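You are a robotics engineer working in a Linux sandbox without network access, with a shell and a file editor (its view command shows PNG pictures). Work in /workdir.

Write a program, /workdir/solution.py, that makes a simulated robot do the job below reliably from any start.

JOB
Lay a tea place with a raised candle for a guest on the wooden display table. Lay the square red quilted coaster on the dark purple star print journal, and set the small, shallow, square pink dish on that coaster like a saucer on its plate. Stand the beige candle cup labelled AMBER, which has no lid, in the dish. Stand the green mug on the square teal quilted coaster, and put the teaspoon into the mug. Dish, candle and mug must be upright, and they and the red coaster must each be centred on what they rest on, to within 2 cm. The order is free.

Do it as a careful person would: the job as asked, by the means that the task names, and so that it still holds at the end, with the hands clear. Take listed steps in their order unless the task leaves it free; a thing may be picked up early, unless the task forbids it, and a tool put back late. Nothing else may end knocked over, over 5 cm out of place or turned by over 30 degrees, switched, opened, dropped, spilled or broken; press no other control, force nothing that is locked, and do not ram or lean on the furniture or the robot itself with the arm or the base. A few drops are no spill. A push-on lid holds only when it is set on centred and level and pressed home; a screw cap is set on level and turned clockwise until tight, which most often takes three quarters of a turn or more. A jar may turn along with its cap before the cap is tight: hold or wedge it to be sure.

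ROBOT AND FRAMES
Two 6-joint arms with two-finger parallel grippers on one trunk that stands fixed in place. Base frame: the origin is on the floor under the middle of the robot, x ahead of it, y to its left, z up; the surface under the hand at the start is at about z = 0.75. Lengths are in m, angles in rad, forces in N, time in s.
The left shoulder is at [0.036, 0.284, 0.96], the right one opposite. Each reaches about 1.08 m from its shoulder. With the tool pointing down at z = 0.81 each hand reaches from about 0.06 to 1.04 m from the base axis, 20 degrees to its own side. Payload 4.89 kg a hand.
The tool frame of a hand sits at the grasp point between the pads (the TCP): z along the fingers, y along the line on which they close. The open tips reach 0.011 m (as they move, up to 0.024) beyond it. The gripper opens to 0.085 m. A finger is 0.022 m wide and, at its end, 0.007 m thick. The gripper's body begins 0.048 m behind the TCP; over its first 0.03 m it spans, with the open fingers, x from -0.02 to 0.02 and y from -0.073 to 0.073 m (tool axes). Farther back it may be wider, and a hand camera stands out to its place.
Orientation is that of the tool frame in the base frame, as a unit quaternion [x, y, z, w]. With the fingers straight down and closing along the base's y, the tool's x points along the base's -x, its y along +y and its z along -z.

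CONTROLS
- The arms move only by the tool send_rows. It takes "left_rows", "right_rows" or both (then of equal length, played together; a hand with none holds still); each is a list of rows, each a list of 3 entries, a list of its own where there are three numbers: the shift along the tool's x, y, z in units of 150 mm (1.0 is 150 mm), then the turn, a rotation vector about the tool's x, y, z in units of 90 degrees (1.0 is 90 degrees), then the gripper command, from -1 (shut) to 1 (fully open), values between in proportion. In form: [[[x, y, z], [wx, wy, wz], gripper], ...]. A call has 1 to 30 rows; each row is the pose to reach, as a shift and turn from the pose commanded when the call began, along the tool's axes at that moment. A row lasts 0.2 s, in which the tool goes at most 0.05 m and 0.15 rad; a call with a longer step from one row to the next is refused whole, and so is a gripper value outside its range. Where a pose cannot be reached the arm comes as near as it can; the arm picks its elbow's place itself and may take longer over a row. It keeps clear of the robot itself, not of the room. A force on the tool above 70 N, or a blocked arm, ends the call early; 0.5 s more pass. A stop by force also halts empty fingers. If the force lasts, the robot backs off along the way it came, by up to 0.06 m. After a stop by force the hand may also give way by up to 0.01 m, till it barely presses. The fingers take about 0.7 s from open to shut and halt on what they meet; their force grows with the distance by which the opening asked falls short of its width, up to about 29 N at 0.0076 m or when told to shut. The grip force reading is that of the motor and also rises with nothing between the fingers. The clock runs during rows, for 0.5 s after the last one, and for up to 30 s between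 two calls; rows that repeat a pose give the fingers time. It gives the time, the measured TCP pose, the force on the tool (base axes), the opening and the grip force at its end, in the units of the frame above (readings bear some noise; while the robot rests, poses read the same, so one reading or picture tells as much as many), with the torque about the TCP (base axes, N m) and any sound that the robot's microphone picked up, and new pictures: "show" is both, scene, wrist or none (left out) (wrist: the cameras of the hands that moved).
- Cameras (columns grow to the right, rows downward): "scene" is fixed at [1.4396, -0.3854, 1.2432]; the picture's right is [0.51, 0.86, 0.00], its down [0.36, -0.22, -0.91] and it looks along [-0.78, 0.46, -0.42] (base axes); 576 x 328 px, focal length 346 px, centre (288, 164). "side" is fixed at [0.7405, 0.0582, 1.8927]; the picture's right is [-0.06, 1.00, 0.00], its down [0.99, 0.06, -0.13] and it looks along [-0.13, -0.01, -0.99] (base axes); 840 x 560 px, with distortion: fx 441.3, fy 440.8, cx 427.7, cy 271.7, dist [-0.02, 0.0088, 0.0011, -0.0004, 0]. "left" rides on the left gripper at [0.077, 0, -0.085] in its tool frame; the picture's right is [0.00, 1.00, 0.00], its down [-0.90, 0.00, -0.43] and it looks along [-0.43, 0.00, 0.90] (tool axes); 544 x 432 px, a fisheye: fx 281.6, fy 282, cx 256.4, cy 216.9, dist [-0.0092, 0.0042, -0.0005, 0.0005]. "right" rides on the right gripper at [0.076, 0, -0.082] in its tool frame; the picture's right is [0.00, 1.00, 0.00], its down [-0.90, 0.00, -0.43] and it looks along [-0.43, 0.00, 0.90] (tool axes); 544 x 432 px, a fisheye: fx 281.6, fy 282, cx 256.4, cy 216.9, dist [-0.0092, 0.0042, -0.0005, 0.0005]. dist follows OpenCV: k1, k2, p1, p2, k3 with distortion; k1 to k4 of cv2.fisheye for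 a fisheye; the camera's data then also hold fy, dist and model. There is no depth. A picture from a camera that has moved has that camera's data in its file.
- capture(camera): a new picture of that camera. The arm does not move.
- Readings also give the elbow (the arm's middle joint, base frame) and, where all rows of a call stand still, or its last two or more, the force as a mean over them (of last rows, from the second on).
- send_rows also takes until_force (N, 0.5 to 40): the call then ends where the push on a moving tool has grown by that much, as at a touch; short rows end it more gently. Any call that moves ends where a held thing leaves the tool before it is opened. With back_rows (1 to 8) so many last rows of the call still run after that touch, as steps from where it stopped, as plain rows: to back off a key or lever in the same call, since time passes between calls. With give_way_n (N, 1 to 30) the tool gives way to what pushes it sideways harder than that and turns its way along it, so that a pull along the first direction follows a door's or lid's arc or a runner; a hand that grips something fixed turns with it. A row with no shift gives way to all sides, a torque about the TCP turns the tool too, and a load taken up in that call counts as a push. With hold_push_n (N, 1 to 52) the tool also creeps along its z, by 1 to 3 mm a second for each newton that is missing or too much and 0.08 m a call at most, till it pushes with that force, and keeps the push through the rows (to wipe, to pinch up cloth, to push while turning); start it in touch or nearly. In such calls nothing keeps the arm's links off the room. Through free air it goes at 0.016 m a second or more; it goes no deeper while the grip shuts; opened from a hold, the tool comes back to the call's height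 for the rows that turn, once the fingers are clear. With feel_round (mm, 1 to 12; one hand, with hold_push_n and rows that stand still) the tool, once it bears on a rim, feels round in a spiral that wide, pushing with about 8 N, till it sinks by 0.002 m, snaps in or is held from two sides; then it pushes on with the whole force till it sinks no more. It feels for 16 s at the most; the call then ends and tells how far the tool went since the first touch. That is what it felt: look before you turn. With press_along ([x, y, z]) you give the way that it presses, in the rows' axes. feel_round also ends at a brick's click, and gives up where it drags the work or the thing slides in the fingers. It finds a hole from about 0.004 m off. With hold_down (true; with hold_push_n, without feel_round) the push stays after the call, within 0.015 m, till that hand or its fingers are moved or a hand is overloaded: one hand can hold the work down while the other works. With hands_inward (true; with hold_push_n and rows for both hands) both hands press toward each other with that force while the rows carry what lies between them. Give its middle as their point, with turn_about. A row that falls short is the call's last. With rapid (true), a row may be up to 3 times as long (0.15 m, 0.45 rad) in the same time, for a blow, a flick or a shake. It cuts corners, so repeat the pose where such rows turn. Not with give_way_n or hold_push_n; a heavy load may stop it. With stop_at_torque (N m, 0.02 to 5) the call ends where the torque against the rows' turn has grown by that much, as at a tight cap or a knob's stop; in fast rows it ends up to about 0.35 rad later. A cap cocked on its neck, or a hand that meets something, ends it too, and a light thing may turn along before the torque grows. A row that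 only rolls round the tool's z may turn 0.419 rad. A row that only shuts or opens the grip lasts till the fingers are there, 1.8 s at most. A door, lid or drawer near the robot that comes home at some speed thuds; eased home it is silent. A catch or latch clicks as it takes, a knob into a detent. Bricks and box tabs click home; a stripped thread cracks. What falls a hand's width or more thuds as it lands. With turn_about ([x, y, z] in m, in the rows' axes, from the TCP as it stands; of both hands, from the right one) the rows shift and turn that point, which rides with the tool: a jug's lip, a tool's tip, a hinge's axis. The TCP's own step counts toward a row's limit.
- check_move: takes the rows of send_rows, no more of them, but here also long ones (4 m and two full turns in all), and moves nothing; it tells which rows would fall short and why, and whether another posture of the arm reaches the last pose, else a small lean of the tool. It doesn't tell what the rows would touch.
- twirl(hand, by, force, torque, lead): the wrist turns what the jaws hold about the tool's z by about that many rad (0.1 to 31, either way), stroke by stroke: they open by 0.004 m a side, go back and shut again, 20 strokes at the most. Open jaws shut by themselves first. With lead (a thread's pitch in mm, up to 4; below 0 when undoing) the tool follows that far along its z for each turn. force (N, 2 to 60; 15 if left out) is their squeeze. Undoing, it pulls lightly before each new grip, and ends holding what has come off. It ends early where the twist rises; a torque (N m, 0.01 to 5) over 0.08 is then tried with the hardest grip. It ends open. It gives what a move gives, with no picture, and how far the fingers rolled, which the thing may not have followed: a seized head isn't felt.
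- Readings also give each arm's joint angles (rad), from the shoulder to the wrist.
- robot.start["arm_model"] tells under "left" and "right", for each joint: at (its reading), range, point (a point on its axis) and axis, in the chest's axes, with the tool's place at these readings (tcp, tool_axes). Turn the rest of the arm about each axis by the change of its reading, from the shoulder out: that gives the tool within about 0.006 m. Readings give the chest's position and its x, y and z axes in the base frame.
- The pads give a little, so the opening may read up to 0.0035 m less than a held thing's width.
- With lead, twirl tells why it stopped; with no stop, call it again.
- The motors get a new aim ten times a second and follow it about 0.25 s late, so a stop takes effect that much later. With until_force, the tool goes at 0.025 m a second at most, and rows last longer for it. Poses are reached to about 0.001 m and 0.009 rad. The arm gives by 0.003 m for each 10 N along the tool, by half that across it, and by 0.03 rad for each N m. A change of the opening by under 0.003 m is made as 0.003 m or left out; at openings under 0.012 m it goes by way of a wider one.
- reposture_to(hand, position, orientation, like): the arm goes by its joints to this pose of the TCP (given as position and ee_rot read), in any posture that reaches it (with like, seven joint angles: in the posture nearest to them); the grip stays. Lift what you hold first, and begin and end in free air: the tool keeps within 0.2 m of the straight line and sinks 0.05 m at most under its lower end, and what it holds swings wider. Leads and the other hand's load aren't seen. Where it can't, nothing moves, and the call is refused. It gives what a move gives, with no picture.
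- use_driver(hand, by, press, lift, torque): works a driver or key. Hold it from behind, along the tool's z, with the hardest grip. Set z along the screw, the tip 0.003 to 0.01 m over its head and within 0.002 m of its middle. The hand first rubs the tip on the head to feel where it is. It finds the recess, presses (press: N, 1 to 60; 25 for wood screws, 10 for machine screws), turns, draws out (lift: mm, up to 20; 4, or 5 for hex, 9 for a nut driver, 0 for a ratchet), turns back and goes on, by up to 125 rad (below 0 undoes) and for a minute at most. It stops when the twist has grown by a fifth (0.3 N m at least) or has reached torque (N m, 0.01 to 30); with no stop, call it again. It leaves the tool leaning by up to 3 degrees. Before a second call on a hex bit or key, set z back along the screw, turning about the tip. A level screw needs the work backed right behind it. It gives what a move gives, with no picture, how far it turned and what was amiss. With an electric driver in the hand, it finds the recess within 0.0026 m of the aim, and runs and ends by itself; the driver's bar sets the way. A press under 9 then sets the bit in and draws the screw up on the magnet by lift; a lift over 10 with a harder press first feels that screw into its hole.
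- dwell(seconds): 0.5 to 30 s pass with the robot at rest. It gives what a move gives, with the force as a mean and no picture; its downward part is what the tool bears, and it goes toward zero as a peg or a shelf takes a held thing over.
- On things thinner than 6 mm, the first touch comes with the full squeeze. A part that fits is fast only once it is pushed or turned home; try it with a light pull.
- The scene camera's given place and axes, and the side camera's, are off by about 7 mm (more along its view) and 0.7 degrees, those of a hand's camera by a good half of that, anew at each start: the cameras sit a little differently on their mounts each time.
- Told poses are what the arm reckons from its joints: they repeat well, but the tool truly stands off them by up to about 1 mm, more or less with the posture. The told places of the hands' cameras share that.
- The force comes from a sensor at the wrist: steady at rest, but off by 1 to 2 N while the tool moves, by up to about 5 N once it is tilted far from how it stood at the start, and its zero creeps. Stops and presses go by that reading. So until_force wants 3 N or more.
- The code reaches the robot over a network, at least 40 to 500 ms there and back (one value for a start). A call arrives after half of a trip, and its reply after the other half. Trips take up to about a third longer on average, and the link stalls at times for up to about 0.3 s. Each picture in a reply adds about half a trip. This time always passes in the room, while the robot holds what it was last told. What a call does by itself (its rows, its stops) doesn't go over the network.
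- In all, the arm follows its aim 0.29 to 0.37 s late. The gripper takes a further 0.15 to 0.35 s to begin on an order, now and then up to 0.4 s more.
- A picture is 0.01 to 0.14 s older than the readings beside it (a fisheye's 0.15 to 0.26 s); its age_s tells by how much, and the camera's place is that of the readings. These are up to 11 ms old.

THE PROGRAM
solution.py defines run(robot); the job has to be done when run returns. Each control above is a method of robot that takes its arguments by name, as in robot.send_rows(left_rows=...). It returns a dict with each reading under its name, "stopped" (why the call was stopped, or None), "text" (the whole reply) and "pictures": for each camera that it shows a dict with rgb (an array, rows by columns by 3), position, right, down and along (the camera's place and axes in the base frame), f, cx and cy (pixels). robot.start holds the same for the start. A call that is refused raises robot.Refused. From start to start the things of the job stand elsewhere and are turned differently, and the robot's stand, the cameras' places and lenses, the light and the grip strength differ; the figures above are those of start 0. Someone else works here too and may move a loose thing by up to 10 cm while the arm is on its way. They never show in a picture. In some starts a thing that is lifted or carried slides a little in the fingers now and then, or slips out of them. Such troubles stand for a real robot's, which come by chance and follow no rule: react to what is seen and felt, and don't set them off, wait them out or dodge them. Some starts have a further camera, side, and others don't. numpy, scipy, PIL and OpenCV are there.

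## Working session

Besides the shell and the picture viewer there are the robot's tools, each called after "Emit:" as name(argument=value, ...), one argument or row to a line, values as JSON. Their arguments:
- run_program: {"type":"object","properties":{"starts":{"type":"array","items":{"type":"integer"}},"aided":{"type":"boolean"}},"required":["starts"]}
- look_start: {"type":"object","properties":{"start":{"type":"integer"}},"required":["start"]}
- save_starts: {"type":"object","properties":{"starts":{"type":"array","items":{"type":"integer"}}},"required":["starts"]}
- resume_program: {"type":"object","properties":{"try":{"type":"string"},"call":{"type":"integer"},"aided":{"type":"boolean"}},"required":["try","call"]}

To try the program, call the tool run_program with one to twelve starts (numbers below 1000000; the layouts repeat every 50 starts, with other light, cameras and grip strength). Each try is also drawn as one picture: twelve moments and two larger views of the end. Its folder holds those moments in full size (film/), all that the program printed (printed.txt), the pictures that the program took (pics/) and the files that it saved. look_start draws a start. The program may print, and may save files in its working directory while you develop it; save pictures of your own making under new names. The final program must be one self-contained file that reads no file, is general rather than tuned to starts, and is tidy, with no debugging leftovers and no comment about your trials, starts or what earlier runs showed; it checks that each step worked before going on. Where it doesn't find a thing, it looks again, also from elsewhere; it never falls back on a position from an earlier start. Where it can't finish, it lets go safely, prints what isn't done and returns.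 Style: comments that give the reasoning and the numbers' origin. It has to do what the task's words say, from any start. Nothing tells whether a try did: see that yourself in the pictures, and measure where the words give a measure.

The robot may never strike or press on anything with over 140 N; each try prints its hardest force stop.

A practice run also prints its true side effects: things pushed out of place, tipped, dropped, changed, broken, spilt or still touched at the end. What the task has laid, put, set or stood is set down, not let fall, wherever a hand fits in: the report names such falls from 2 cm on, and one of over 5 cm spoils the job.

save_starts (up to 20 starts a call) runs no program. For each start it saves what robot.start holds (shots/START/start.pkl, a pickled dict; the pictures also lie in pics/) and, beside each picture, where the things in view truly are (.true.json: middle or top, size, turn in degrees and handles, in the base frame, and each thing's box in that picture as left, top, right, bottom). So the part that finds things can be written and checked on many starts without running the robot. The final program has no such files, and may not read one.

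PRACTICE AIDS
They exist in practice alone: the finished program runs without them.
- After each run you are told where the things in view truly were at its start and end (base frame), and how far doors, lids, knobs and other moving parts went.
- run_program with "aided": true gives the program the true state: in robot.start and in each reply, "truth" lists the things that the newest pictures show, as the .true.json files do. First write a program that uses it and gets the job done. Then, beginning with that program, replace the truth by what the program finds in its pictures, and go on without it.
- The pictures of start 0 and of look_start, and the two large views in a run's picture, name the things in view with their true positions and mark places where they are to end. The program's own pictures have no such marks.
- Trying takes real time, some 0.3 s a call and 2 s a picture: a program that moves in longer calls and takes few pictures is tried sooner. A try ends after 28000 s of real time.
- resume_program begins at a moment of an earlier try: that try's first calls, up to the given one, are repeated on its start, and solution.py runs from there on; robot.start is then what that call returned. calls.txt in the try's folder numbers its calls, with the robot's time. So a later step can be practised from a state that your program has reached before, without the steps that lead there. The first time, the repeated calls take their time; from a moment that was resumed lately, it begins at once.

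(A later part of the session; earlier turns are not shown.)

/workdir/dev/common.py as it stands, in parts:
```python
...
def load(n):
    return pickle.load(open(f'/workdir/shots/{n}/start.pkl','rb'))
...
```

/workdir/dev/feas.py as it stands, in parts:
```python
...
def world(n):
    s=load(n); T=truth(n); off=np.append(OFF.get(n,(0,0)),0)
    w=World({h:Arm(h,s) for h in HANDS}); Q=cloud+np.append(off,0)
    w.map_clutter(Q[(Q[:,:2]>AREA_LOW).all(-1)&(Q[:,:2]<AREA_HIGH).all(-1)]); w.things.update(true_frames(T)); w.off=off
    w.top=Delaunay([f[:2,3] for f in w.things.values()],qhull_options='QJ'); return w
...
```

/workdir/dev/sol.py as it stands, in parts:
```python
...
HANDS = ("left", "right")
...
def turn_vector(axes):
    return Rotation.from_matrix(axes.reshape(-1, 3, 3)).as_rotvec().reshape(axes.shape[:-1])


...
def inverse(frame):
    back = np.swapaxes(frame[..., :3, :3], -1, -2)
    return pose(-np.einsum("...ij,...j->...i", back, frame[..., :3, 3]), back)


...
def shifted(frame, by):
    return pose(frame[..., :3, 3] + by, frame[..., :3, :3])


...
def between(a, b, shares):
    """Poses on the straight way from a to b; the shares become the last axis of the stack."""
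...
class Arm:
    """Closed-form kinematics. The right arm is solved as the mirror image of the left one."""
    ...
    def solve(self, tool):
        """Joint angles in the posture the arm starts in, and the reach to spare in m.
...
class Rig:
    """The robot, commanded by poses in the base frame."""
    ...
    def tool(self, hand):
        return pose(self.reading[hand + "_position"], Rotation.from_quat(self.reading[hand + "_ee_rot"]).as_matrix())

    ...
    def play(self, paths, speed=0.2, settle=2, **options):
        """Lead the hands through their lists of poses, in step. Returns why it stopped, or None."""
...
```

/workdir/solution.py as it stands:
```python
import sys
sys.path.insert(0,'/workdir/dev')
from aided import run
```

View /workdir/runs/026_start13/film.png

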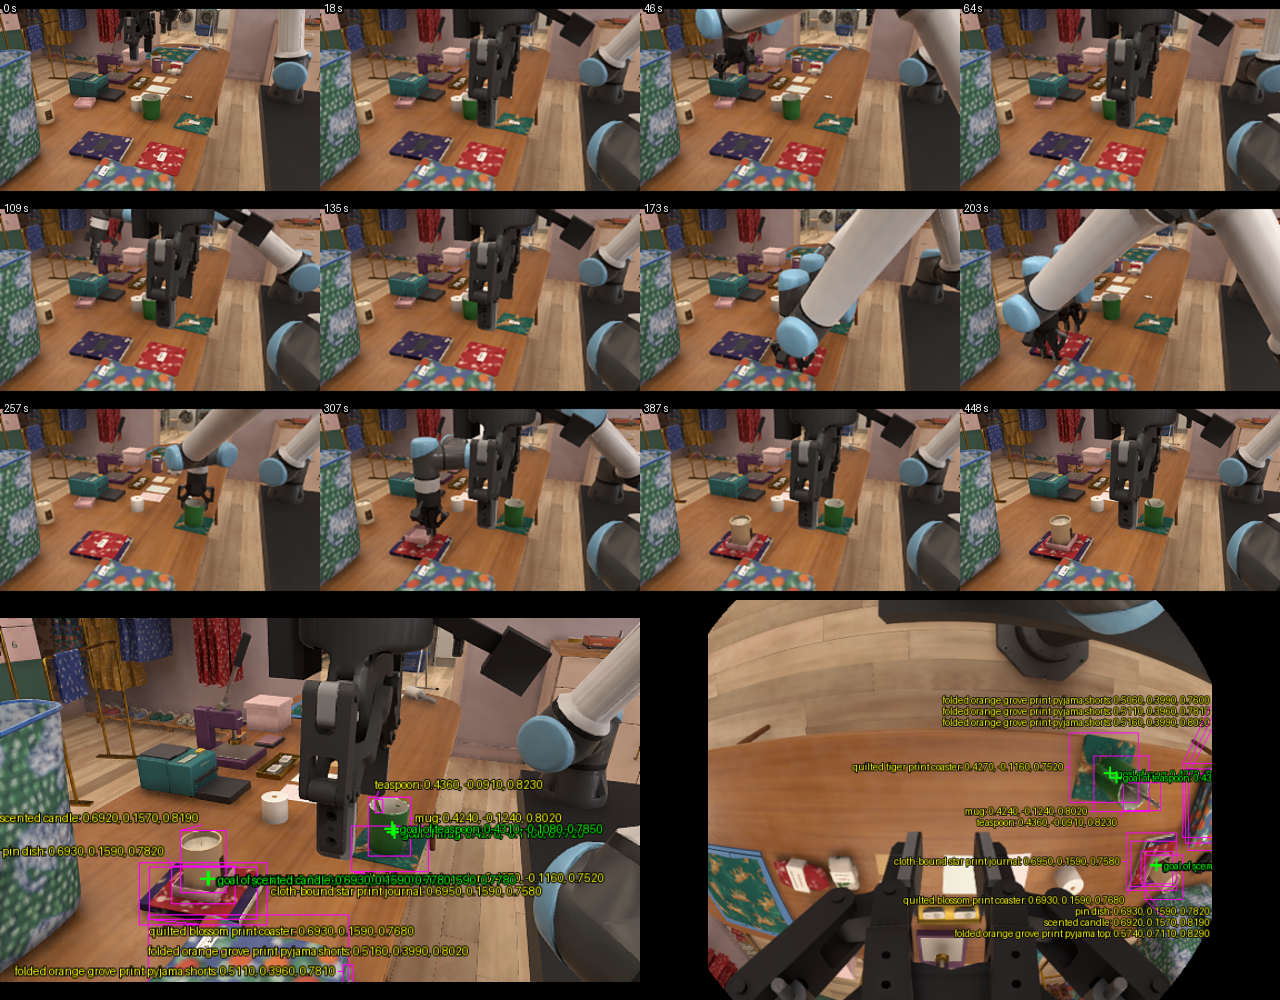

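Emit:
run_program(
  starts=[21,24,25,26,28,29,30,31,32],
  aided=true,
)

```text
start 21: the program ran to its end; ended at 514 s after 233 calls; force stops 0; side effects: none; picture: runs/027_start21/film.png
truly, at the start (base frame, m): quilted blossom print coaster middle [0.492, 0.159, 0.752], turned 93.0 degrees; cloth-bound star print journal middle [0.673, 0.152, 0.758], turned -91.0 degrees; pin dish middle [0.729, 0.023, 0.761], turned -77.0 degrees; scented candle middle [0.835, 0.148, 0.794], turned -38.0 degrees; mug middle [0.623, 0.012, 0.797], turned -90.0 degrees; quilted tiger print coaster middle [0.464, -0.093, 0.752], turned 85.0 degrees; teaspoon middle [0.534, -0.296, 0.757], turned 74.0 degrees; thank-you card middle [0.69, -0.25, 0.75], turned -88.0 degrees; embossing press lever middle [0.956, -0.41, 1.013], turned to -0.0 degrees (shut 0.0, open 58.0); thank-you card middle [0.69, -0.36, 0.75], turned -92.0 degrees; folded orange grove print pyjama shorts middle [0.516, 0.449, 0.802], turned -92.0 degrees; folded orange grove print pyjama shorts middle [0.511, 0.446, 0.781], turned -90.0 degrees; security tag pin middle [0.815, -0.342, 0.765], turned -90.0 degrees; ticket roll middle [0.7, -0.1, 0.778], turned -90.0 degrees; security tag middle [0.815, -0.35, 0.76], turned -90.0 degrees; folded orange grove print pyjama shorts middle [0.506, 0.449, 0.76], turned -92.0 degrees
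truly, at the end (base frame, m): quilted blossom print coaster middle [0.672, 0.153, 0.768], turned 73.0 degrees; cloth-bound star print journal middle [0.673, 0.152, 0.758], turned -91.0 degrees; pin dish middle [0.669, 0.152, 0.782], turned -107.0 degrees; scented candle middle [0.668, 0.152, 0.819], turned -55.0 degrees; mug middle [0.461, -0.102, 0.802], turned -110.0 degrees; quilted tiger print coaster middle [0.464, -0.093, 0.752], turned 85.0 degrees; teaspoon middle [0.463, -0.101, 0.823], turned 69.0 degrees; folded orange grove print pyjama shorts middle [0.516, 0.449, 0.802], turned -92.0 degrees; folded orange grove print pyjama shorts middle [0.511, 0.446, 0.781], turned -90.0 degrees; folded orange grove print pyjama shorts middle [0.506, 0.449, 0.76], turned -92.0 degrees
truly, parts that move: embossing press lever turns from 0 (shut) to 58 (open) degrees: -0 at the start, -0 to -0 on the way, -0 at the end; ticket printer print key slides from 0 (shut) to 2 (open) mm: -0 at the start, -0 to -0 on the way, -0 at the end; ticket printer lid turns from 0 (shut) to 105 (open) degrees: -0 at the start, -0 to -0 on the way, -0 at the end; ticket printer power dial turns from 0 (shut) to 90 (open) degrees: 0 at the start, 0 to 0 on the way, 0 at the end
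red coaster: the fingers did not come down beside it
left [] t 513

start 24: the program ran to its end; ended at 570 s after 256 calls; force stops 0; side effects: none; picture: runs/027_start24/film.png
truly, at the start (base frame, m): quilted blossom print coaster middle [0.35, 0.19, 0.752], turned -90.0 degrees; cloth-bound star print journal middle [0.591, 0.191, 0.758], turned 168.0 degrees; pin dish middle [0.802, -0.039, 0.761], turned -74.0 degrees; scented candle middle [0.975, 0.099, 0.794], turned -89.0 degrees; mug middle [0.5, -0.025, 0.797], turned -90.0 degrees; quilted tiger print coaster middle [0.37, 0.0, 0.752], turned -90.0 degrees; teaspoon middle [0.315, -0.181, 0.757], turned 129.0 degrees; embossing press lever middle [0.856, -0.41, 1.013], turned to -0.0 degrees (shut 0.0, open 58.0); thank-you card middle [0.59, -0.25, 0.75], turned -88.0 degrees; thank-you card middle [0.59, -0.36, 0.75], turned -92.0 degrees; security tag pin middle [0.715, -0.342, 0.765], turned -90.0 degrees; ticket roll middle [0.6, -0.1, 0.778], turned -90.0 degrees; security tag middle [0.715, -0.35, 0.76], turned -90.0 degrees; security tag pin middle [0.714, -0.422, 0.765], turned -84.0 degrees; brass tag tray middle [0.715, -0.39, 0.759], turned -90.0 degrees; security tag middle [0.715, -0.43, 0.76], turned -84.0 degrees
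truly, at the end (base frame, m): quilted blossom print coaster middle [0.636, 0.145, 0.768], turned -116.0 degrees; cloth-bound star print journal middle [0.637, 0.144, 0.758], turned 168.0 degrees; pin dish middle [0.636, 0.145, 0.782], turned -26.0 degrees; scented candle middle [0.635, 0.147, 0.819], turned -55.0 degrees; mug middle [0.371, -0.009, 0.802], turned -90.0 degrees; quilted tiger print coaster middle [0.37, 0.0, 0.752], turned -90.0 degrees; teaspoon middle [0.371, -0.01, 0.824], turned 90.0 degrees; folded orange grove print pyjama shorts middle [0.416, 0.449, 0.802], turned -92.0 degrees; folded orange grove print pyjama shorts middle [0.411, 0.446, 0.781], turned -90.0 degrees; folded orange grove print pyjama shorts middle [0.406, 0.449, 0.76], turned -92.0 degrees; quilted tiger print clutch middle [0.741, 0.511, 1.034], turned -93.0 degrees; gift tag middle [0.56, -0.51, 0.75], turned -90.0 degrees; folded orange grove print pyjama top middle [0.474, 0.761, 0.829], turned -92.0 degrees; thank-you card middle [0.59, -0.36, 0.75], turned -92.0 degrees
truly, parts that move: embossing press lever turns from 0 (shut) to 58 (open) degrees: -0 at the start, -0 to -0 on the way, -0 at the end; ticket printer print key slides from 0 (shut) to 2 (open) mm: -0 at the start, -0 to -0 on the way, -0 at the end; ticket printer lid turns from 0 (shut) to 105 (open) degrees: -0 at the start, -0 to -0 on the way, -0 at the end; ticket printer power dial turns from 0 (shut) to 90 (open) degrees: 0 at the start, 0 to 0 on the way, 0 at the end; embossing press ram slides from 0 (shut) to 27 (open) mm: -0 at the start, -0 to -0 on the way, -0 at the end
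pink dish: stopped in row 6 (right hand): the held thing left the tool
left [] t 569

start 25: the program ran to its end; ended at 559 s after 268 calls; force stops 0; side effects: none; picture: runs/027_start25/film.png
truly, at the start (base frame, m): quilted blossom print coaster middle [0.45, 0.19, 0.752], turned -90.0 degrees; cloth-bound star print journal middle [0.67, 0.19, 0.758], turned -90.0 degrees; pin dish middle [0.848, -0.046, 0.761], turned 93.0 degrees; scented candle middle [1.043, 0.11, 0.794], turned -25.0 degrees; mug middle [0.745, 0.016, 0.797], turned -90.0 degrees; quilted tiger print coaster middle [0.516, 0.026, 0.752], turned 9.0 degrees; teaspoon middle [0.491, -0.235, 0.757], turned 45.0 degrees; ticket roll middle [0.7, -0.1, 0.778], turned -90.0 degrees; folded orange grove print pyjama shorts middle [0.516, 0.449, 0.802], turned -92.0 degrees; folded orange grove print pyjama shorts middle [0.511, 0.446, 0.781], turned -90.0 degrees; thank-you card middle [0.69, -0.25, 0.75], turned -88.0 degrees; folded orange grove print pyjama shorts middle [0.506, 0.449, 0.76], turned -92.0 degrees; thank-you card middle [0.69, -0.36, 0.75], turned -92.0 degrees; quilted tiger print clutch middle [0.841, 0.511, 1.034], turned -93.0 degrees; security tag pin middle [0.815, -0.342, 0.765], turned -90.0 degrees; security tag middle [0.815, -0.35, 0.76], turned -90.0 degrees
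truly, at the end (base frame, m): quilted blossom print coaster middle [0.668, 0.192, 0.768], turned -119.0 degrees; cloth-bound star print journal middle [0.67, 0.19, 0.758], turned -90.0 degrees; pin dish middle [0.669, 0.191, 0.782], turned 150.0 degrees; scented candle middle [0.668, 0.191, 0.819], turned -12.0 degrees; mug middle [0.509, 0.018, 0.802], turned -129.0 degrees; quilted tiger print coaster middle [0.516, 0.026, 0.752], turned 9.0 degrees; teaspoon middle [0.51, 0.018, 0.823], turned 53.0 degrees; folded orange grove print pyjama shorts middle [0.516, 0.449, 0.802], turned -92.0 degrees; folded orange grove print pyjama shorts middle [0.511, 0.446, 0.781], turned -90.0 degrees; folded orange grove print pyjama shorts middle [0.506, 0.449, 0.76], turned -92.0 degrees
truly, parts that move: ticket printer print key slides from 0 (shut) to 2 (open) mm: -0 at the start, -0 to -0 on the way, -0 at the end; ticket printer lid turns from 0 (shut) to 105 (open) degrees: -0 at the start, -0 to -0 on the way, -0 at the end; ticket printer power dial turns from 0 (shut) to 90 (open) degrees: 0 at the start, 0 to 0 on the way, 0 at the end
pink dish: something has been moved
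pink dish: stopped in row 6 (right hand): the held thing left the tool
pink dish: stopped in row 6 (right hand): the held thing left the tool
left [] t 559

start 26: the program ran to its end; ended at 1162 s after 535 calls; force stops 0; side effects: none; picture: runs/027_start26/film.png
truly, at the start (base frame, m): quilted blossom print coaster middle [0.3, 0.24, 0.752], turned -90.0 degrees; cloth-bound star print journal middle [0.477, 0.238, 0.758], turned -9.0 degrees; pin dish middle [0.906, 0.002, 0.761], turned 26.0 degrees; scented candle middle [0.612, 0.155, 0.794], turned 75.0 degrees; mug middle [0.395, -0.116, 0.797], turned -90.0 degrees; quilted tiger print coaster middle [0.337, 0.035, 0.752], turned 176.0 degrees; teaspoon middle [0.455, -0.276, 0.757], turned 85.0 degrees; ticket roll middle [0.55, -0.05, 0.778], turned -90.0 degrees; thank-you card middle [0.54, -0.2, 0.75], turned -88.0 degrees; quilted tiger print clutch middle [0.691, 0.561, 1.034], turned -93.0 degrees; embossing press lever middle [0.806, -0.36, 1.013], turned to -0.0 degrees (shut 0.0, open 58.0); security tag pin middle [0.665, -0.292, 0.765], turned -90.0 degrees; thank-you card middle [0.54, -0.31, 0.75], turned -92.0 degrees; ticket printer print key middle [0.816, -0.168, 0.842], slid to -0.0 (shut 0.0, open 0.002); security tag middle [0.665, -0.3, 0.76], turned -90.0 degrees; brass tag tray middle [0.665, -0.34, 0.759], turned -90.0 degrees
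truly, at the end (base frame, m): quilted blossom print coaster middle [0.3, 0.221, 0.752], turned -90.0 degrees; cloth-bound star print journal middle [0.477, 0.238, 0.758], turned -9.0 degrees; pin dish middle [0.906, 0.002, 0.761], turned 26.0 degrees; scented candle middle [0.612, 0.155, 0.794], turned 75.0 degrees; mug middle [0.334, 0.026, 0.802], turned -111.0 degrees; quilted tiger print coaster middle [0.337, 0.035, 0.752], turned 176.0 degrees; teaspoon middle [0.333, 0.023, 0.825], turned 72.0 degrees; folded orange grove print pyjama shorts middle [0.366, 0.499, 0.802], turned -92.0 degrees; folded orange grove print pyjama shorts middle [0.361, 0.496, 0.781], turned -90.0 degrees; quilted tiger print clutch middle [0.691, 0.561, 1.034], turned -93.0 degrees; folded orange grove print pyjama shorts middle [0.356, 0.499, 0.76], turned -92.0 degrees; gift tag middle [0.51, -0.46, 0.75], turned -90.0 degrees; wrapped lemon print soap bar middle [0.53, -0.59, 0.765], turned -86.0 degrees; thank-you card middle [0.54, -0.31, 0.75], turned -92.0 degrees; gift tag middle [0.59, -0.46, 0.75], turned -87.0 degrees; star print scrunchie middle [0.594, 0.598, 0.765], turned -90.0 degrees
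truly, parts that move: embossing press lever turns from 0 (shut) to 58 (open) degrees: -0 at the start, -0 to -0 on the way, -0 at the end; ticket printer print key slides from 0 (shut) to 2 (open) mm: -0 at the start, -0 to -0 on the way, -0 at the end; ticket printer lid turns from 0 (shut) to 105 (open) degrees: -0 at the start, -0 to -0 on the way, -0 at the end; ticket printer power dial turns from 0 (shut) to 90 (open) degrees: 0 at the start, 0 to 0 on the way, 0 at the end; embossing press ram slides from 0 (shut) to 27 (open) mm: -0 at the start, -0 to -0 on the way, -0 at the end
red coaster: the left hand fell short of its goal
mug: something has been moved
red coaster: the left hand fell short of its goal
red coaster: the left hand fell short of its goal
red coaster: the left hand fell short of its goal
red coaster: the left hand fell short of its goal
red coaster: the left hand fell short of its goal
red coaster: the left hand fell short of its goal
red coaster: the left hand fell short of its goal
red coaster: the left hand fell short of its goal
red coaster: the left hand fell short of its goal
red coaster: the left hand fell short of its goal
red coaster: the left hand fell short of its goal
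left ['red', 'dish', 'candle'] t 1162

start 28: the program ran to its end; ended at 470 s after 213 calls; force stops 0; side effects: none; picture: runs/027_start28/film.png
truly, at the start (base frame, m): quilted blossom print coaster middle [0.45, 0.19, 0.752], turned -90.0 degrees; cloth-bound star print journal middle [0.685, 0.174, 0.758], turned -20.0 degrees; pin dish middle [0.826, -0.025, 0.761], turned -157.0 degrees; scented candle middle [0.952, 0.102, 0.794], turned -172.0 degrees; mug middle [0.605, -0.039, 0.797], turned -90.0 degrees; quilted tiger print coaster middle [0.416, -0.017, 0.752], turned -3.0 degrees; teaspoon middle [0.499, -0.312, 0.757], turned -108.0 degrees; embossing press lever middle [0.956, -0.41, 1.013], turned to -0.0 degrees (shut 0.0, open 58.0); thank-you card middle [0.69, -0.36, 0.75], turned -92.0 degrees; thank-you card middle [0.69, -0.25, 0.75], turned -88.0 degrees; security tag pin middle [0.815, -0.342, 0.765], turned -90.0 degrees; security tag middle [0.815, -0.35, 0.76], turned -90.0 degrees; security tag pin middle [0.814, -0.422, 0.765], turned -84.0 degrees; brass tag tray middle [0.815, -0.39, 0.759], turned -90.0 degrees; security tag middle [0.815, -0.43, 0.76], turned -84.0 degrees; gift tag middle [0.66, -0.51, 0.75], turned -90.0 degrees
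truly, at the end (base frame, m): quilted blossom print coaster middle [0.684, 0.175, 0.768], turned -109.0 degrees; cloth-bound star print journal middle [0.685, 0.174, 0.758], turned -20.0 degrees; pin dish middle [0.684, 0.175, 0.782], turned -109.0 degrees; scented candle middle [0.684, 0.173, 0.819], turned -131.0 degrees; mug middle [0.415, -0.027, 0.802], turned -93.0 degrees; quilted tiger print coaster middle [0.416, -0.017, 0.752], turned -3.0 degrees; teaspoon middle [0.417, 0.009, 0.823], turned -95.0 degrees; folded orange grove print pyjama shorts middle [0.516, 0.449, 0.802], turned -92.0 degrees; folded orange grove print pyjama shorts middle [0.511, 0.446, 0.781], turned -90.0 degrees; folded orange grove print pyjama shorts middle [0.506, 0.449, 0.76], turned -92.0 degrees
truly, parts that move: embossing press lever turns from 0 (shut) to 58 (open) degrees: -0 at the start, -0 to -0 on the way, -0 at the end; ticket printer print key slides from 0 (shut) to 2 (open) mm: -0 at the start, -0 to -0 on the way, -0 at the end; ticket printer lid turns from 0 (shut) to 105 (open) degrees: -0 at the start, -0 to -0 on the way, -0 at the end; ticket printer power dial turns from 0 (shut) to 90 (open) degrees: 0 at the start, 0 to 0 on the way, 0 at the end
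left [] t 469

start 29: the program ran to its end; ended at 467 s after 220 calls; force stops 0; side effects: none; picture: runs/027_start29/film.png
truly, at the start (base frame, m): quilted blossom print coaster middle [0.424, 0.166, 0.752], turned 12.0 degrees; cloth-bound star print journal middle [0.62, 0.19, 0.758], turned -90.0 degrees; pin dish middle [0.979, -0.042, 0.761], turned -87.0 degrees; scented candle middle [0.88, 0.148, 0.794], turned 116.0 degrees; mug middle [0.578, 0.003, 0.797], turned -90.0 degrees; quilted tiger print coaster middle [0.374, -0.008, 0.752], turned -93.0 degrees; teaspoon middle [0.393, -0.187, 0.757], turned 82.0 degrees; ticket roll middle [0.65, -0.1, 0.778], turned -90.0 degrees; thank-you card middle [0.64, -0.25, 0.75], turned -88.0 degrees; quilted tiger print clutch middle [0.791, 0.511, 1.034], turned -93.0 degrees; folded orange grove print pyjama shorts middle [0.466, 0.449, 0.802], turned -92.0 degrees; thank-you card middle [0.64, -0.36, 0.75], turned -92.0 degrees; folded orange grove print pyjama shorts middle [0.461, 0.446, 0.781], turned -90.0 degrees; folded orange grove print pyjama shorts middle [0.456, 0.449, 0.76], turned -92.0 degrees; security tag pin middle [0.765, -0.342, 0.765], turned -90.0 degrees; security tag middle [0.765, -0.35, 0.76], turned -90.0 degrees
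truly, at the end (base frame, m): quilted blossom print coaster middle [0.618, 0.189, 0.768], turned 0.0 degrees; cloth-bound star print journal middle [0.62, 0.19, 0.758], turned -90.0 degrees; pin dish middle [0.618, 0.19, 0.782], turned -90.0 degrees; scented candle middle [0.616, 0.19, 0.819], turned 162.0 degrees; mug middle [0.369, -0.017, 0.802], turned -123.0 degrees; quilted tiger print coaster middle [0.374, -0.008, 0.752], turned -93.0 degrees; teaspoon middle [0.37, -0.017, 0.823], turned 56.0 degrees; folded orange grove print pyjama shorts middle [0.466, 0.449, 0.802], turned -92.0 degrees; folded orange grove print pyjama shorts middle [0.461, 0.446, 0.781], turned -90.0 degrees; folded orange grove print pyjama shorts middle [0.456, 0.449, 0.76], turned -92.0 degrees; quilted tiger print clutch middle [0.791, 0.511, 1.034], turned -93.0 degrees
truly, parts that move: embossing press lever turns from 0 (shut) to 58 (open) degrees: -0 at the start, -0 to -0 on the way, -0 at the end; ticket printer print key slides from 0 (shut) to 2 (open) mm: -0 at the start, -0 to -0 on the way, -0 at the end; ticket printer lid turns from 0 (shut) to 105 (open) degrees: -0 at the start, -0 to -0 on the way, -0 at the end; ticket printer power dial turns from 0 (shut) to 90 (open) degrees: 0 at the start, 0 to 0 on the way, 0 at the end; embossing press ram slides from 0 (shut) to 27 (open) mm: -0 at the start, -0 to -0 on the way, -0 at the end
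left [] t 466

start 30: the program ran to its end; ended at 461 s after 207 calls; force stops 0; side effects: none; picture: runs/027_start30/film.png
truly, at the start (base frame, m): quilted blossom print coaster middle [0.45, 0.14, 0.752], turned -90.0 degrees; cloth-bound star print journal middle [0.67, 0.14, 0.758], turned -90.0 degrees; pin dish middle [0.869, -0.026, 0.761], turned -91.0 degrees; scented candle middle [0.83, 0.11, 0.794], turned 94.0 degrees; mug middle [0.735, -0.034, 0.797], turned -90.0 degrees; quilted tiger print coaster middle [0.499, -0.024, 0.752], turned -169.0 degrees; teaspoon middle [0.436, -0.362, 0.757], turned -64.0 degrees; folded orange grove print pyjama shorts middle [0.516, 0.399, 0.802], turned -92.0 degrees; folded orange grove print pyjama shorts middle [0.511, 0.396, 0.781], turned -90.0 degrees; folded orange grove print pyjama shorts middle [0.506, 0.399, 0.76], turned -92.0 degrees; ticket roll middle [0.7, -0.15, 0.778], turned -90.0 degrees; thank-you card middle [0.69, -0.3, 0.75], turned -88.0 degrees; quilted tiger print clutch middle [0.841, 0.461, 1.034], turned -93.0 degrees; embossing press lever middle [0.956, -0.46, 1.013], turned to -0.0 degrees (shut 0.0, open 58.0); thank-you card middle [0.69, -0.41, 0.75], turned -92.0 degrees
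truly, at the end (base frame, m): quilted blossom print coaster middle [0.67, 0.141, 0.768], turned -105.0 degrees; cloth-bound star print journal middle [0.67, 0.14, 0.758], turned -90.0 degrees; pin dish middle [0.671, 0.14, 0.782], turned -105.0 degrees; scented candle middle [0.671, 0.142, 0.819], turned 64.0 degrees; mug middle [0.494, -0.032, 0.802], turned -127.0 degrees; quilted tiger print coaster middle [0.499, -0.024, 0.752], turned -169.0 degrees; teaspoon middle [0.495, -0.031, 0.823], turned 55.0 degrees; folded orange grove print pyjama shorts middle [0.516, 0.399, 0.802], turned -92.0 degrees; folded orange grove print pyjama shorts middle [0.511, 0.396, 0.781], turned -90.0 degrees; folded orange grove print pyjama shorts middle [0.506, 0.399, 0.76], turned -92.0 degrees; folded orange grove print pyjama top middle [0.574, 0.711, 0.829], turned -92.0 degrees
truly, parts that move: embossing press lever turns from 0 (shut) to 58 (open) degrees: -0 at the start, -0 to -0 on the way, -0 at the end; ticket printer print key slides from 0 (shut) to 2 (open) mm: -0 at the start, -0 to -0 on the way, -0 at the end; ticket printer lid turns from 0 (shut) to 105 (open) degrees: -0 at the start, -0 to -0 on the way, -0 at the end; ticket printer power dial turns from 0 (shut) to 90 (open) degrees: 0 at the start, 0 to 0 on the way, 0 at the end
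left [] t 460

start 31: the program ran to its end; ended at 518 s after 259 calls; force stops 0; side effects: none; picture: runs/027_start31/film.png
truly, at the start (base frame, m): quilted blossom print coaster middle [0.45, 0.15, 0.752], turned -79.0 degrees; cloth-bound star print journal middle [0.677, 0.124, 0.758], turned 41.0 degrees; pin dish middle [0.931, -0.07, 0.761], turned -92.0 degrees; scented candle middle [1.012, 0.09, 0.794], turned 94.0 degrees; mug middle [0.602, -0.09, 0.797], turned -90.0 degrees; quilted tiger print coaster middle [0.47, -0.05, 0.752], turned -90.0 degrees; teaspoon middle [0.539, -0.266, 0.757], turned -144.0 degrees; quilted tiger print clutch middle [0.841, 0.461, 1.034], turned -93.0 degrees; folded orange grove print pyjama shorts middle [0.516, 0.399, 0.802], turned -92.0 degrees; folded orange grove print pyjama shorts middle [0.511, 0.396, 0.781], turned -90.0 degrees; folded orange grove print pyjama shorts middle [0.506, 0.399, 0.76], turned -92.0 degrees; thank-you card middle [0.69, -0.3, 0.75], turned -88.0 degrees; quilted tiger print tote bag middle [0.926, 0.468, 1.053], turned -93.0 degrees; ticket roll middle [0.7, -0.15, 0.778], turned -90.0 degrees; star print scrunchie middle [0.744, 0.498, 0.765], turned -90.0 degrees; thank-you card middle [0.69, -0.41, 0.75], turned -92.0 degrees
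truly, at the end (base frame, m): quilted blossom print coaster middle [0.676, 0.125, 0.768], turned -49.0 degrees; cloth-bound star print journal middle [0.677, 0.124, 0.758], turned 41.0 degrees; pin dish middle [0.676, 0.125, 0.782], turned -49.0 degrees; scented candle middle [0.676, 0.124, 0.819], turned 125.0 degrees; mug middle [0.479, -0.149, 0.802], turned -116.0 degrees; quilted tiger print coaster middle [0.482, -0.141, 0.752], turned -90.0 degrees; teaspoon middle [0.496, -0.118, 0.824], turned -121.0 degrees; folded orange grove print pyjama shorts middle [0.516, 0.399, 0.802], turned -92.0 degrees; folded orange grove print pyjama shorts middle [0.511, 0.396, 0.781], turned -90.0 degrees; folded orange grove print pyjama shorts middle [0.506, 0.399, 0.76], turned -92.0 degrees; folded orange grove print pyjama top middle [0.574, 0.711, 0.829], turned -92.0 degrees
truly, parts that move: ticket printer print key slides from 0 (shut) to 2 (open) mm: -0 at the start, -0 to -0 on the way, -0 at the end; ticket printer lid turns from 0 (shut) to 105 (open) degrees: -0 at the start, -0 to -0 on the way, -0 at the end; ticket printer power dial turns from 0 (shut) to 90 (open) degrees: 0 at the start, 0 to 0 on the way, 0 at the end; embossing press lever turns from 0 (shut) to 58 (open) degrees: -0 at the start, -0 to -0 on the way, -0 at the end
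candle: stopped in row 4 (left hand): the held thing left the tool
left [] t 518

start 32: the program ran to its end; ended at 494 s after 228 calls; force stops 0; side effects: none; picture: runs/027_start32/film.png
truly, at the start (base frame, m): quilted blossom print coaster middle [0.432, 0.249, 0.752], turned 139.0 degrees; cloth-bound star print journal middle [0.649, 0.2, 0.758], turned 93.0 degrees; pin dish middle [0.866, 0.03, 0.761], turned -5.0 degrees; scented candle middle [0.897, 0.169, 0.794], turned -146.0 degrees; mug middle [0.619, 0.059, 0.797], turned -90.0 degrees; quilted tiger print coaster middle [0.454, -0.005, 0.752], turned 132.0 degrees; teaspoon middle [0.406, -0.258, 0.757], turned -119.0 degrees; folded orange grove print pyjama shorts middle [0.516, 0.499, 0.802], turned -92.0 degrees; folded orange grove print pyjama shorts middle [0.511, 0.496, 0.781], turned -90.0 degrees; quilted tiger print clutch middle [0.841, 0.561, 1.034], turned -93.0 degrees; folded orange grove print pyjama shorts middle [0.506, 0.499, 0.76], turned -92.0 degrees; ticket roll middle [0.7, -0.05, 0.778], turned -90.0 degrees; thank-you card middle [0.69, -0.2, 0.75], turned -88.0 degrees
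truly, at the end (base frame, m): quilted blossom print coaster middle [0.649, 0.201, 0.768], turned 168.0 degrees; cloth-bound star print journal middle [0.649, 0.2, 0.758], turned 93.0 degrees; pin dish middle [0.648, 0.201, 0.782], turned -12.0 degrees; scented candle middle [0.649, 0.202, 0.819], turned 173.0 degrees; mug middle [0.452, -0.014, 0.802], turned -108.0 degrees; quilted tiger print coaster middle [0.454, -0.005, 0.752], turned 132.0 degrees; teaspoon middle [0.463, 0.02, 0.823], turned -109.0 degrees; folded orange grove print pyjama shorts middle [0.516, 0.499, 0.802], turned -92.0 degrees; folded orange grove print pyjama shorts middle [0.511, 0.496, 0.781], turned -90.0 degrees; folded orange grove print pyjama shorts middle [0.506, 0.499, 0.76], turned -92.0 degrees
truly, parts that move: ticket printer print key slides from 0 (shut) to 2 (open) mm: -0 at the start, -0 to -0 on the way, -0 at the end; ticket printer lid turns from 0 (shut) to 105 (open) degrees: -0 at the start, -0 to -0 on the way, -0 at the end; ticket printer power dial turns from 0 (shut) to 90 (open) degrees: 0 at the start, 0 to 0 on the way, 0 at the end
left [] t 493
```

```bash
cd /workdir/dev; python3 brief.py 27 21,24,25,31; python3 brief.py 27 26 0 420; grep -n -i "short\|stopped\|refus" ../runs/027_start26/calls.txt | head
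```

```text
== 027_start21
92 SURVEY unsure [] | 92 PLAN red on journal left+right g24 t0 w162 | 150 lower [4.7] | 154 MOVED red [-63.0 55.0] m0.81 now red[0.4 -1.5] yaw-1 | 154 follow red[0.4 -1.5] yaw-1 m0.81 b0.5 NOT OK | 154 TROUBLE red coaster: the fingers did not come down beside it | 169 PLAN mug on teal left g28 t0 w78 | 192 lower None | 225 PLAN spoon on mug right g32 t28f w6 | 281 follow spoon[-1.4 -4.7 -69.1] yaw-1 tilt62 m0.00 binf | 294 PLAN red on journal left+right g20 t0 w162 | 375 PLAN dish on red left g35 t0 w80 | 406 lower None | 434 PLAN candle on dish left g41 t0 w68 | 455 lower None | 513 END left [] failures {'red': 1, 'mug': 0, 'dish': 0, 'candle': 0, 'spoon': 0}
== 027_start24
88 SURVEY unsure ['candle', 'spoon'] | 145 PLAN red on journal left+right g24 t0 w162 | 194 MOVED journal [46.7 -46.1] m0.85 now journal[0.3 0.6] | 246 PLAN mug on teal right g29 t0 w78 | 269 lower None | 296 PLAN dish on red right g30 t0 w80 | 319 lower None | 324 STOP stopped in row 6 (right hand): the held thing left the tool; the commanded pose is now the measured one | 324 ASIDE | 324 WIDTH [69.1] | 328 TROUBLE pink dish: stopped in row 6 (right hand): the held thing left the tool | 340 PLAN spoon on mug left g32 t28f w6 | 392 lower None | 396 follow spoon[0.8 -5.7 -67.4] yaw1 tilt64 m0.00 binf | 410 PLAN dish on red right g30 t0 w80 | 434 lower None | 462 PLAN candle on dish left g25 t48 w68 | 486 lower None | 498 seat candle[0.7 2.8 0.2] sl0 | 501 MOVED red [-5.5 -12.0] m0.72 now red[5.9 11.7] | 501 STALE red[5.9 11.7] m0.72 b1.2 | 504 STALE red[5.9 11.7] m0.72 b1.2 | 506 STALE red[5.9 11.7] m0.25 b1.2 | 509 STALE red[5.9 11.7] m0.26 b2.5 | 513 seat candle[-0.2 2.6 -0.8] sl0 | 513 STALE red[5.9 11.7] m0.25 b1.9 | 517 STALE red[5.9 11.7] m0.31 b1.7 | 519 seat candle[0.5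 2.7 0.1] sl0 | 519 STALE red[5.9 11.7] m0.55 b1.2 | 522 STALE red[5.9 11.7] m0.72 b1.3 | 524 STALE red[5.9 11.7] m0.70 b1.7 | 537 STALE red[5.9 11.7] m0.70 b1.2 | 569 END left [] failures {'red': 0, 'mug': 0, 'dish': 1, 'candle': 0, 'spoon': 0}
== 027_start25
79 SURVEY unsure ['candle'] | 119 PLAN red on journal left+right g17 t0 w162 | 187 PLAN mug on teal left g28 t0 w78 | 214 lower None | 228 support teal[0.4 -1.7] m0.53 b0.4 | 238 PLAN dish on red right g35 t0 w80 | 253 MOVED dish [35.1 44.9] m1.00 now dish[1.5 1.9] | 253 follow dish[1.5 1.9] m1.00 b0.2 NOT OK | 253 TROUBLE pink dish: something has been moved | 269 PLAN spoon on mug right g32 t28f w6 | 319 lower None | 323 follow spoon[-3.0 -4.8 -67.4] yaw1 tilt63 m0.00 binf | 338 PLAN dish on red right g28 t0 w4 | 360 lower None | 364 STOP stopped in row 6 (right hand): the held thing left the tool; the commanded pose is now the measured one | 364 ASIDE | 364 WIDTH [0.0] | 368 TROUBLE pink dish: stopped in row 6 (right hand): the held thing left the tool | 384 PLAN dish on red right g28 t0 w4 | 407 lower None | 411 seat dish[-0.1 -1.4 -5.6] yaw1 sl4 SLID now dish[-0.1 -1.4 -1.6] yaw1 | 416 STOP stopped in row 6 (right hand): the held thing left the tool; the commanded pose is now the measured one | 416 ASIDE | 416 WIDTH [0.0] | 420 MOVED dish [38.8 -38.7] m0.97 now dish[0.3 -0.9] | 420 follow dish[0.3 -0.9] m0.97 b0.2 NOT OK | 420 TROUBLE pink dish: stopped in row 6 (right hand): the held thing left the tool | 436 PLAN dish on red left g37 t0 w4 | 460 lower None | 485 PLAN candle on dish left g22 t61f w68 | 507 lower None | 512 seat candle[2.7 0.1 -18.0] sl18 SLID now candle[2.7 0.1] | 520 seat candle[2.3 -0.2 -3.8] sl2 | 523 seat candle[1.4 0.3 -4.2] sl2 | 525 seat candle[1.6 0.6 -3.8] sl2 | 527 seat candle[2.5 0.7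 -4.6] sl2 | 530 seat candle[2.2 -0.1 -4.6] sl2 | 532 seat candle[1.7 0.3 -4.1] sl-2 | 540 lower [3.8] | 559 END left [] failures {'red': 0, 'mug': 0, 'dish': 3, 'candle': 0, 'spoon': 0}
== 027_start31
76 SURVEY unsure ['candle', 'dish'] | 123 PLAN red on None right g9 t0 w70 | 153 PLAN red on journal left+right g9 t0 w162 | 188 STALE teal[11.5 -91.4] m0.00 b0.3 | 192 STALE teal[11.5 -91.4] m0.01 b0.5 | 195 STALE teal[11.5 -91.4] m0.00 b0.7 | 199 STALE teal[11.5 -91.4] m0.07 b1.3 | 202 STALE teal[11.5 -91.4] m0.04 b1.0 | 212 STALE teal[11.5 -91.4] m0.05 b0.9 | 236 PLAN mug on teal left g29 t0 w78 | 258 lower None | 294 PLAN dish on red right g20 t0 w4 | 314 lower None | 340 PLAN candle on dish left g17 t55f w68 | 364 lower None | 371 seat candle[5.7 5.7 -28.0] sl15 SLID now candle[5.7 5.7 -13.0] | 373 STOP stopped in row 4 (left hand): the held thing left the tool; the commanded pose is now the measured one | 373 ASIDE | 373 WIDTH [56.8] | 377 MOVED candle [9.1 5.3] m0.96 now candle[-0.8 -1.0] | 377 follow candle[-0.8 -1.0] m0.96 b0.2 NOT OK | 377 TROUBLE candle: stopped in row 4 (left hand): the held thing left the tool | 387 PLAN spoon on mug left g20 t28f w6 | 435 lower None | 438 follow spoon[2.7 4.3 -67.3] tilt64 m0.00 binf | 453 PLAN candle on dish left g36 t30 w68 | 474 lower None | 518 END left [] failures {'red': 0, 'mug': 0, 'dish': 0, 'candle': 1, 'spoon': 0}
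== 027_start26
0 start | 78 SURVEY mug[0.3 0.9] yaw3 candle[0.4 1.2] journal[0.3 1.0] teal[-0.6 0.9] red[-1.0 2.1] unsure ['dish', 'spoon'] | 117 INSPECT dish[0.9 1.2] views 2 | 132 INSPECT spoon[-0.7 0.9] views 2 | 132 PLAN red on journal left+right g13 t0 w162 | 153 follow red[0.1 1.0] m0.83 b0.4 | 159 follow red[0.2 0.5] m0.87 b0.5 | 159 TROUBLE red coaster: the left hand fell short of its goal | 173 INSPECT red[0.5 1.5] views 2 | 173 PLAN mug on teal right g28 t0 w78 | 186 MOVED mug [63.2 16.2] m0.74 now mug[1.5 0.7] yaw-1 | 186 follow mug[1.5 0.7] yaw-1 m0.74 b0.3 NOT OK | 186 TROUBLE mug: something has been moved | 197 INSPECT mug[-0.0 -0.7] yaw-1 views 2 | 197 PLAN red on journal left+right g12 t0 w162 | 218 follow red[0.3 0.9] m0.83 b0.4 | 224 follow red[0.3 0.7] m0.88 b0.5 | 224 TROUBLE red coaster: the left hand fell short of its goal | 238 INSPECT red[0.5 1.4] views 2 | 238 PLAN mug on teal left g28 t0 w78 | 251 follow mug[0.8 0.9] yaw-1 m0.74 b0.2 | 259 lower None | 263 seat mug[-0.0 1.6 -0.2] yaw-1 sl-1 | 266 seat mug[-0.0 1.3] yaw-1 sl-1 | 267 seat mug[0.7 2.1 0.3] yaw-1 sl-1 | 269 seat mug[0.3 1.9 -0.1] yaw-1 sl-2 | 271 seat mug[0.5 1.7 -0.4] yaw-2 sl-1 | 273 seat mug[0.1 1.2 -1.0] yaw-1 sl0 | 273 support teal[-0.2 0.7] m0.71 b0.3 | 280 lower [0.0] | 283 follow mug[0.5 1.6] yaw-2 m0.71 b0.2 | 283 PLAN spoon on mug right g32 t28f w6 | 298 follow spoon[-1.0 0.2] m0.82 b0.6 | 303 lower [-1.3] | 309 held spoon [-0.7 0.4 1.7] tilt 0 0 w[7.5] | 312 held spoon [-1.0 0.7 0.9] tilt 18 18 w[7.5] | 316 held spoon [-0.4 -1.7 2.6] tilt 62 58 w[7.5] | 319 held spoon [-0.1 -1.7 2.0] tilt 67 64 w[7.5] | 322 held spoon [-0.8 -1.0 2.6] tilt 76 73 w[7.5] | 322 support mug[0.4 0.4] yaw-2 m0.81 b0.3 | 330 lower None | 334 follow spoon[-2.5 -8.2 -67.5] yaw1 tilt66 m0.00 binf |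 349 INSPECT spoon[0.0 3.2 -61.0] yaw-1 tilt66 views 2 | 349 PLAN red on None left g11 t0 w70 | 361 follow red[0.8 1.6] m0.89 b0.4 | 367 lower [-0.3] | 374 follow red[0.7 1.3] m0.88 b0.4 | 374 PLAN red on journal left+right g10 t0 w162 | 394 follow red[0.1 0.9] m0.83 b0.4 | 400 follow red[0.3 0.8] yaw-1 m0.83 b0.5 | 400 TROUBLE red coaster: the left hand fell short of its goal | 415 INSPECT red[0.5 1.1] views 2 | 415 PLAN red on journal left+right g10 t0 w162
```

View /workdir/runs/027_start26/film.png

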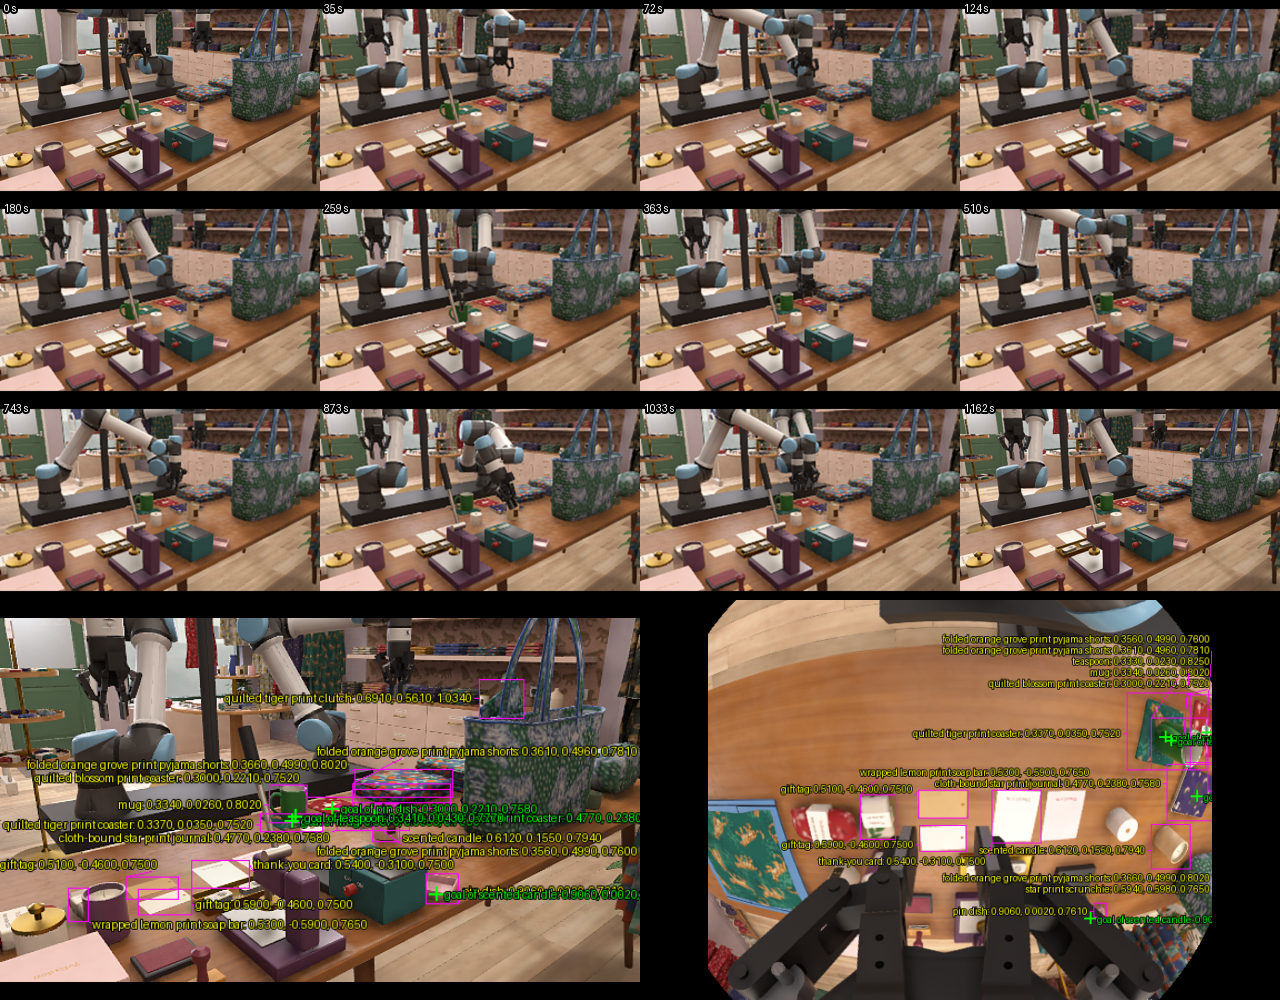

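```bash
cd /workdir/dev; awk '$2>130 && $2<162' ../runs/027_start26/calls.txt; python3 - <<'EOF'
import pickle,glob,numpy as np
from common import *
from sol import *
np.set_printoptions(precision=3,suppress=True)
R=pickle.load(open('/workdir/runs/027_start26/rec.pkl','rb'))
rec=pickle.load(open('/workdir/runs/027_start26/rec_000.pkl','rb'))
for r in rec:
    if 140<r['time']<160:
        h,_,T,o,_=r['args']; a=Arm(h,R['start']); q,sp=a.solve(T)
        print(r['time'],h,T[:3,3],T[:3,0],q,sp)
print(a.limits)
EOF
```

```text
57 132.2 s send_rows
58 132.3 s capture
59 137.5 s send_rows
60 139.2 s send_rows
61 143.0 s send_rows
62 143.1 s capture
63 145.1 s send_rows
64 150.1 s send_rows
65 150.2 s capture
66 152.9 s send_rows
67 153.0 s capture
68 153.1 s capture
69 155.2 s send_rows
70 156.2 s send_rows
71 158.8 s send_rows
72 158.9 s capture
73 159.0 s capture
143.0 left [0.335 0.343 0.889] [-0.29   0.957 -0.006] [-0.222 -0.43   2.582  2.155  1.565 -1.499] 0.05006870248375477
150.1 right [0.372 0.095 0.891] [-0.162 -0.987 -0.002] [ 0.802  0.392  1.776  2.172  1.573 -0.605] 0.21118201584235405
152.9 left [0.301 0.319 0.845] [-0.003  1.     0.001] [-0.141 -0.392  2.709  2.312  1.573 -1.709] 0.024706773710052726
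152.9 right [0.301 0.157 0.844] [ 0.    -1.     0.006] [ 0.961  0.506  1.74   2.241  1.574 -0.61 ] 0.21841334989047267
158.8 left [0.3   0.325 0.881] [-0.003  1.     0.001] [-0.169 -0.531  2.65   2.123  1.571 -1.737] 0.03653957222989522
158.8 right [0.3   0.148 0.869] [ 0.    -1.    -0.006] [ 0.951  0.45   1.755  2.21   1.568 -0.62 ] 0.21547932854386045
[[-2.967  2.967]
 [-1.658  1.955]
 [ 0.035  2.862]
 [-1.152  4.765]
 [-2.967  2.967]
 [-3.054  3.054]]
```

```bash
cd /workdir/dev; cat > probe26.py <<'EOF'
import sys
sys.path.insert(0,'/workdir/dev')
from sol import *
np.set_printoptions(precision=3,suppress=True)
def run(robot):
    r=Rig(robot); r.asked={h:0.03 for h in HANDS}
    print(r.tool('left')[:3,3],r.tool('right')[:3,3])
    def rows(h,goal):
        local=inverse(r.tool(h))@between(r.tool(h),goal,np.linspace(0,1,9)[1:])
        return [[s,w,-0.3] for s,w in zip((local[:, :3, 3] / 0.15).tolist(), (turn_vector(local[:, :3, :3]) / (np.pi / 2)).tolist())]
    L,R=r.tool('left'),r.tool('right')
    for d in ((0,0,-0.046),(0,0.007,-0.046),(0,0.007,-0.07),(0.02,0.007,-0.07),(0.04,0.007,-0.07),(0.06,0.007,-0.07)):
        g=shifted(L,np.array(d))
        print('LEFT',d,r.world.arms['left'].solve(g),robot.check_move(left_rows=rows('left',g))['text'][:500])
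    t=r.play({'left':shifted(L,np.array((0,0.007,-0.046))),'right':shifted(R,np.array((0,-0.007,-0.046)))},speed=0.1)
    print(r.reading['text'][:900])
EOF
cp probe26.py ../solution.py
```

```text
(no output)
```

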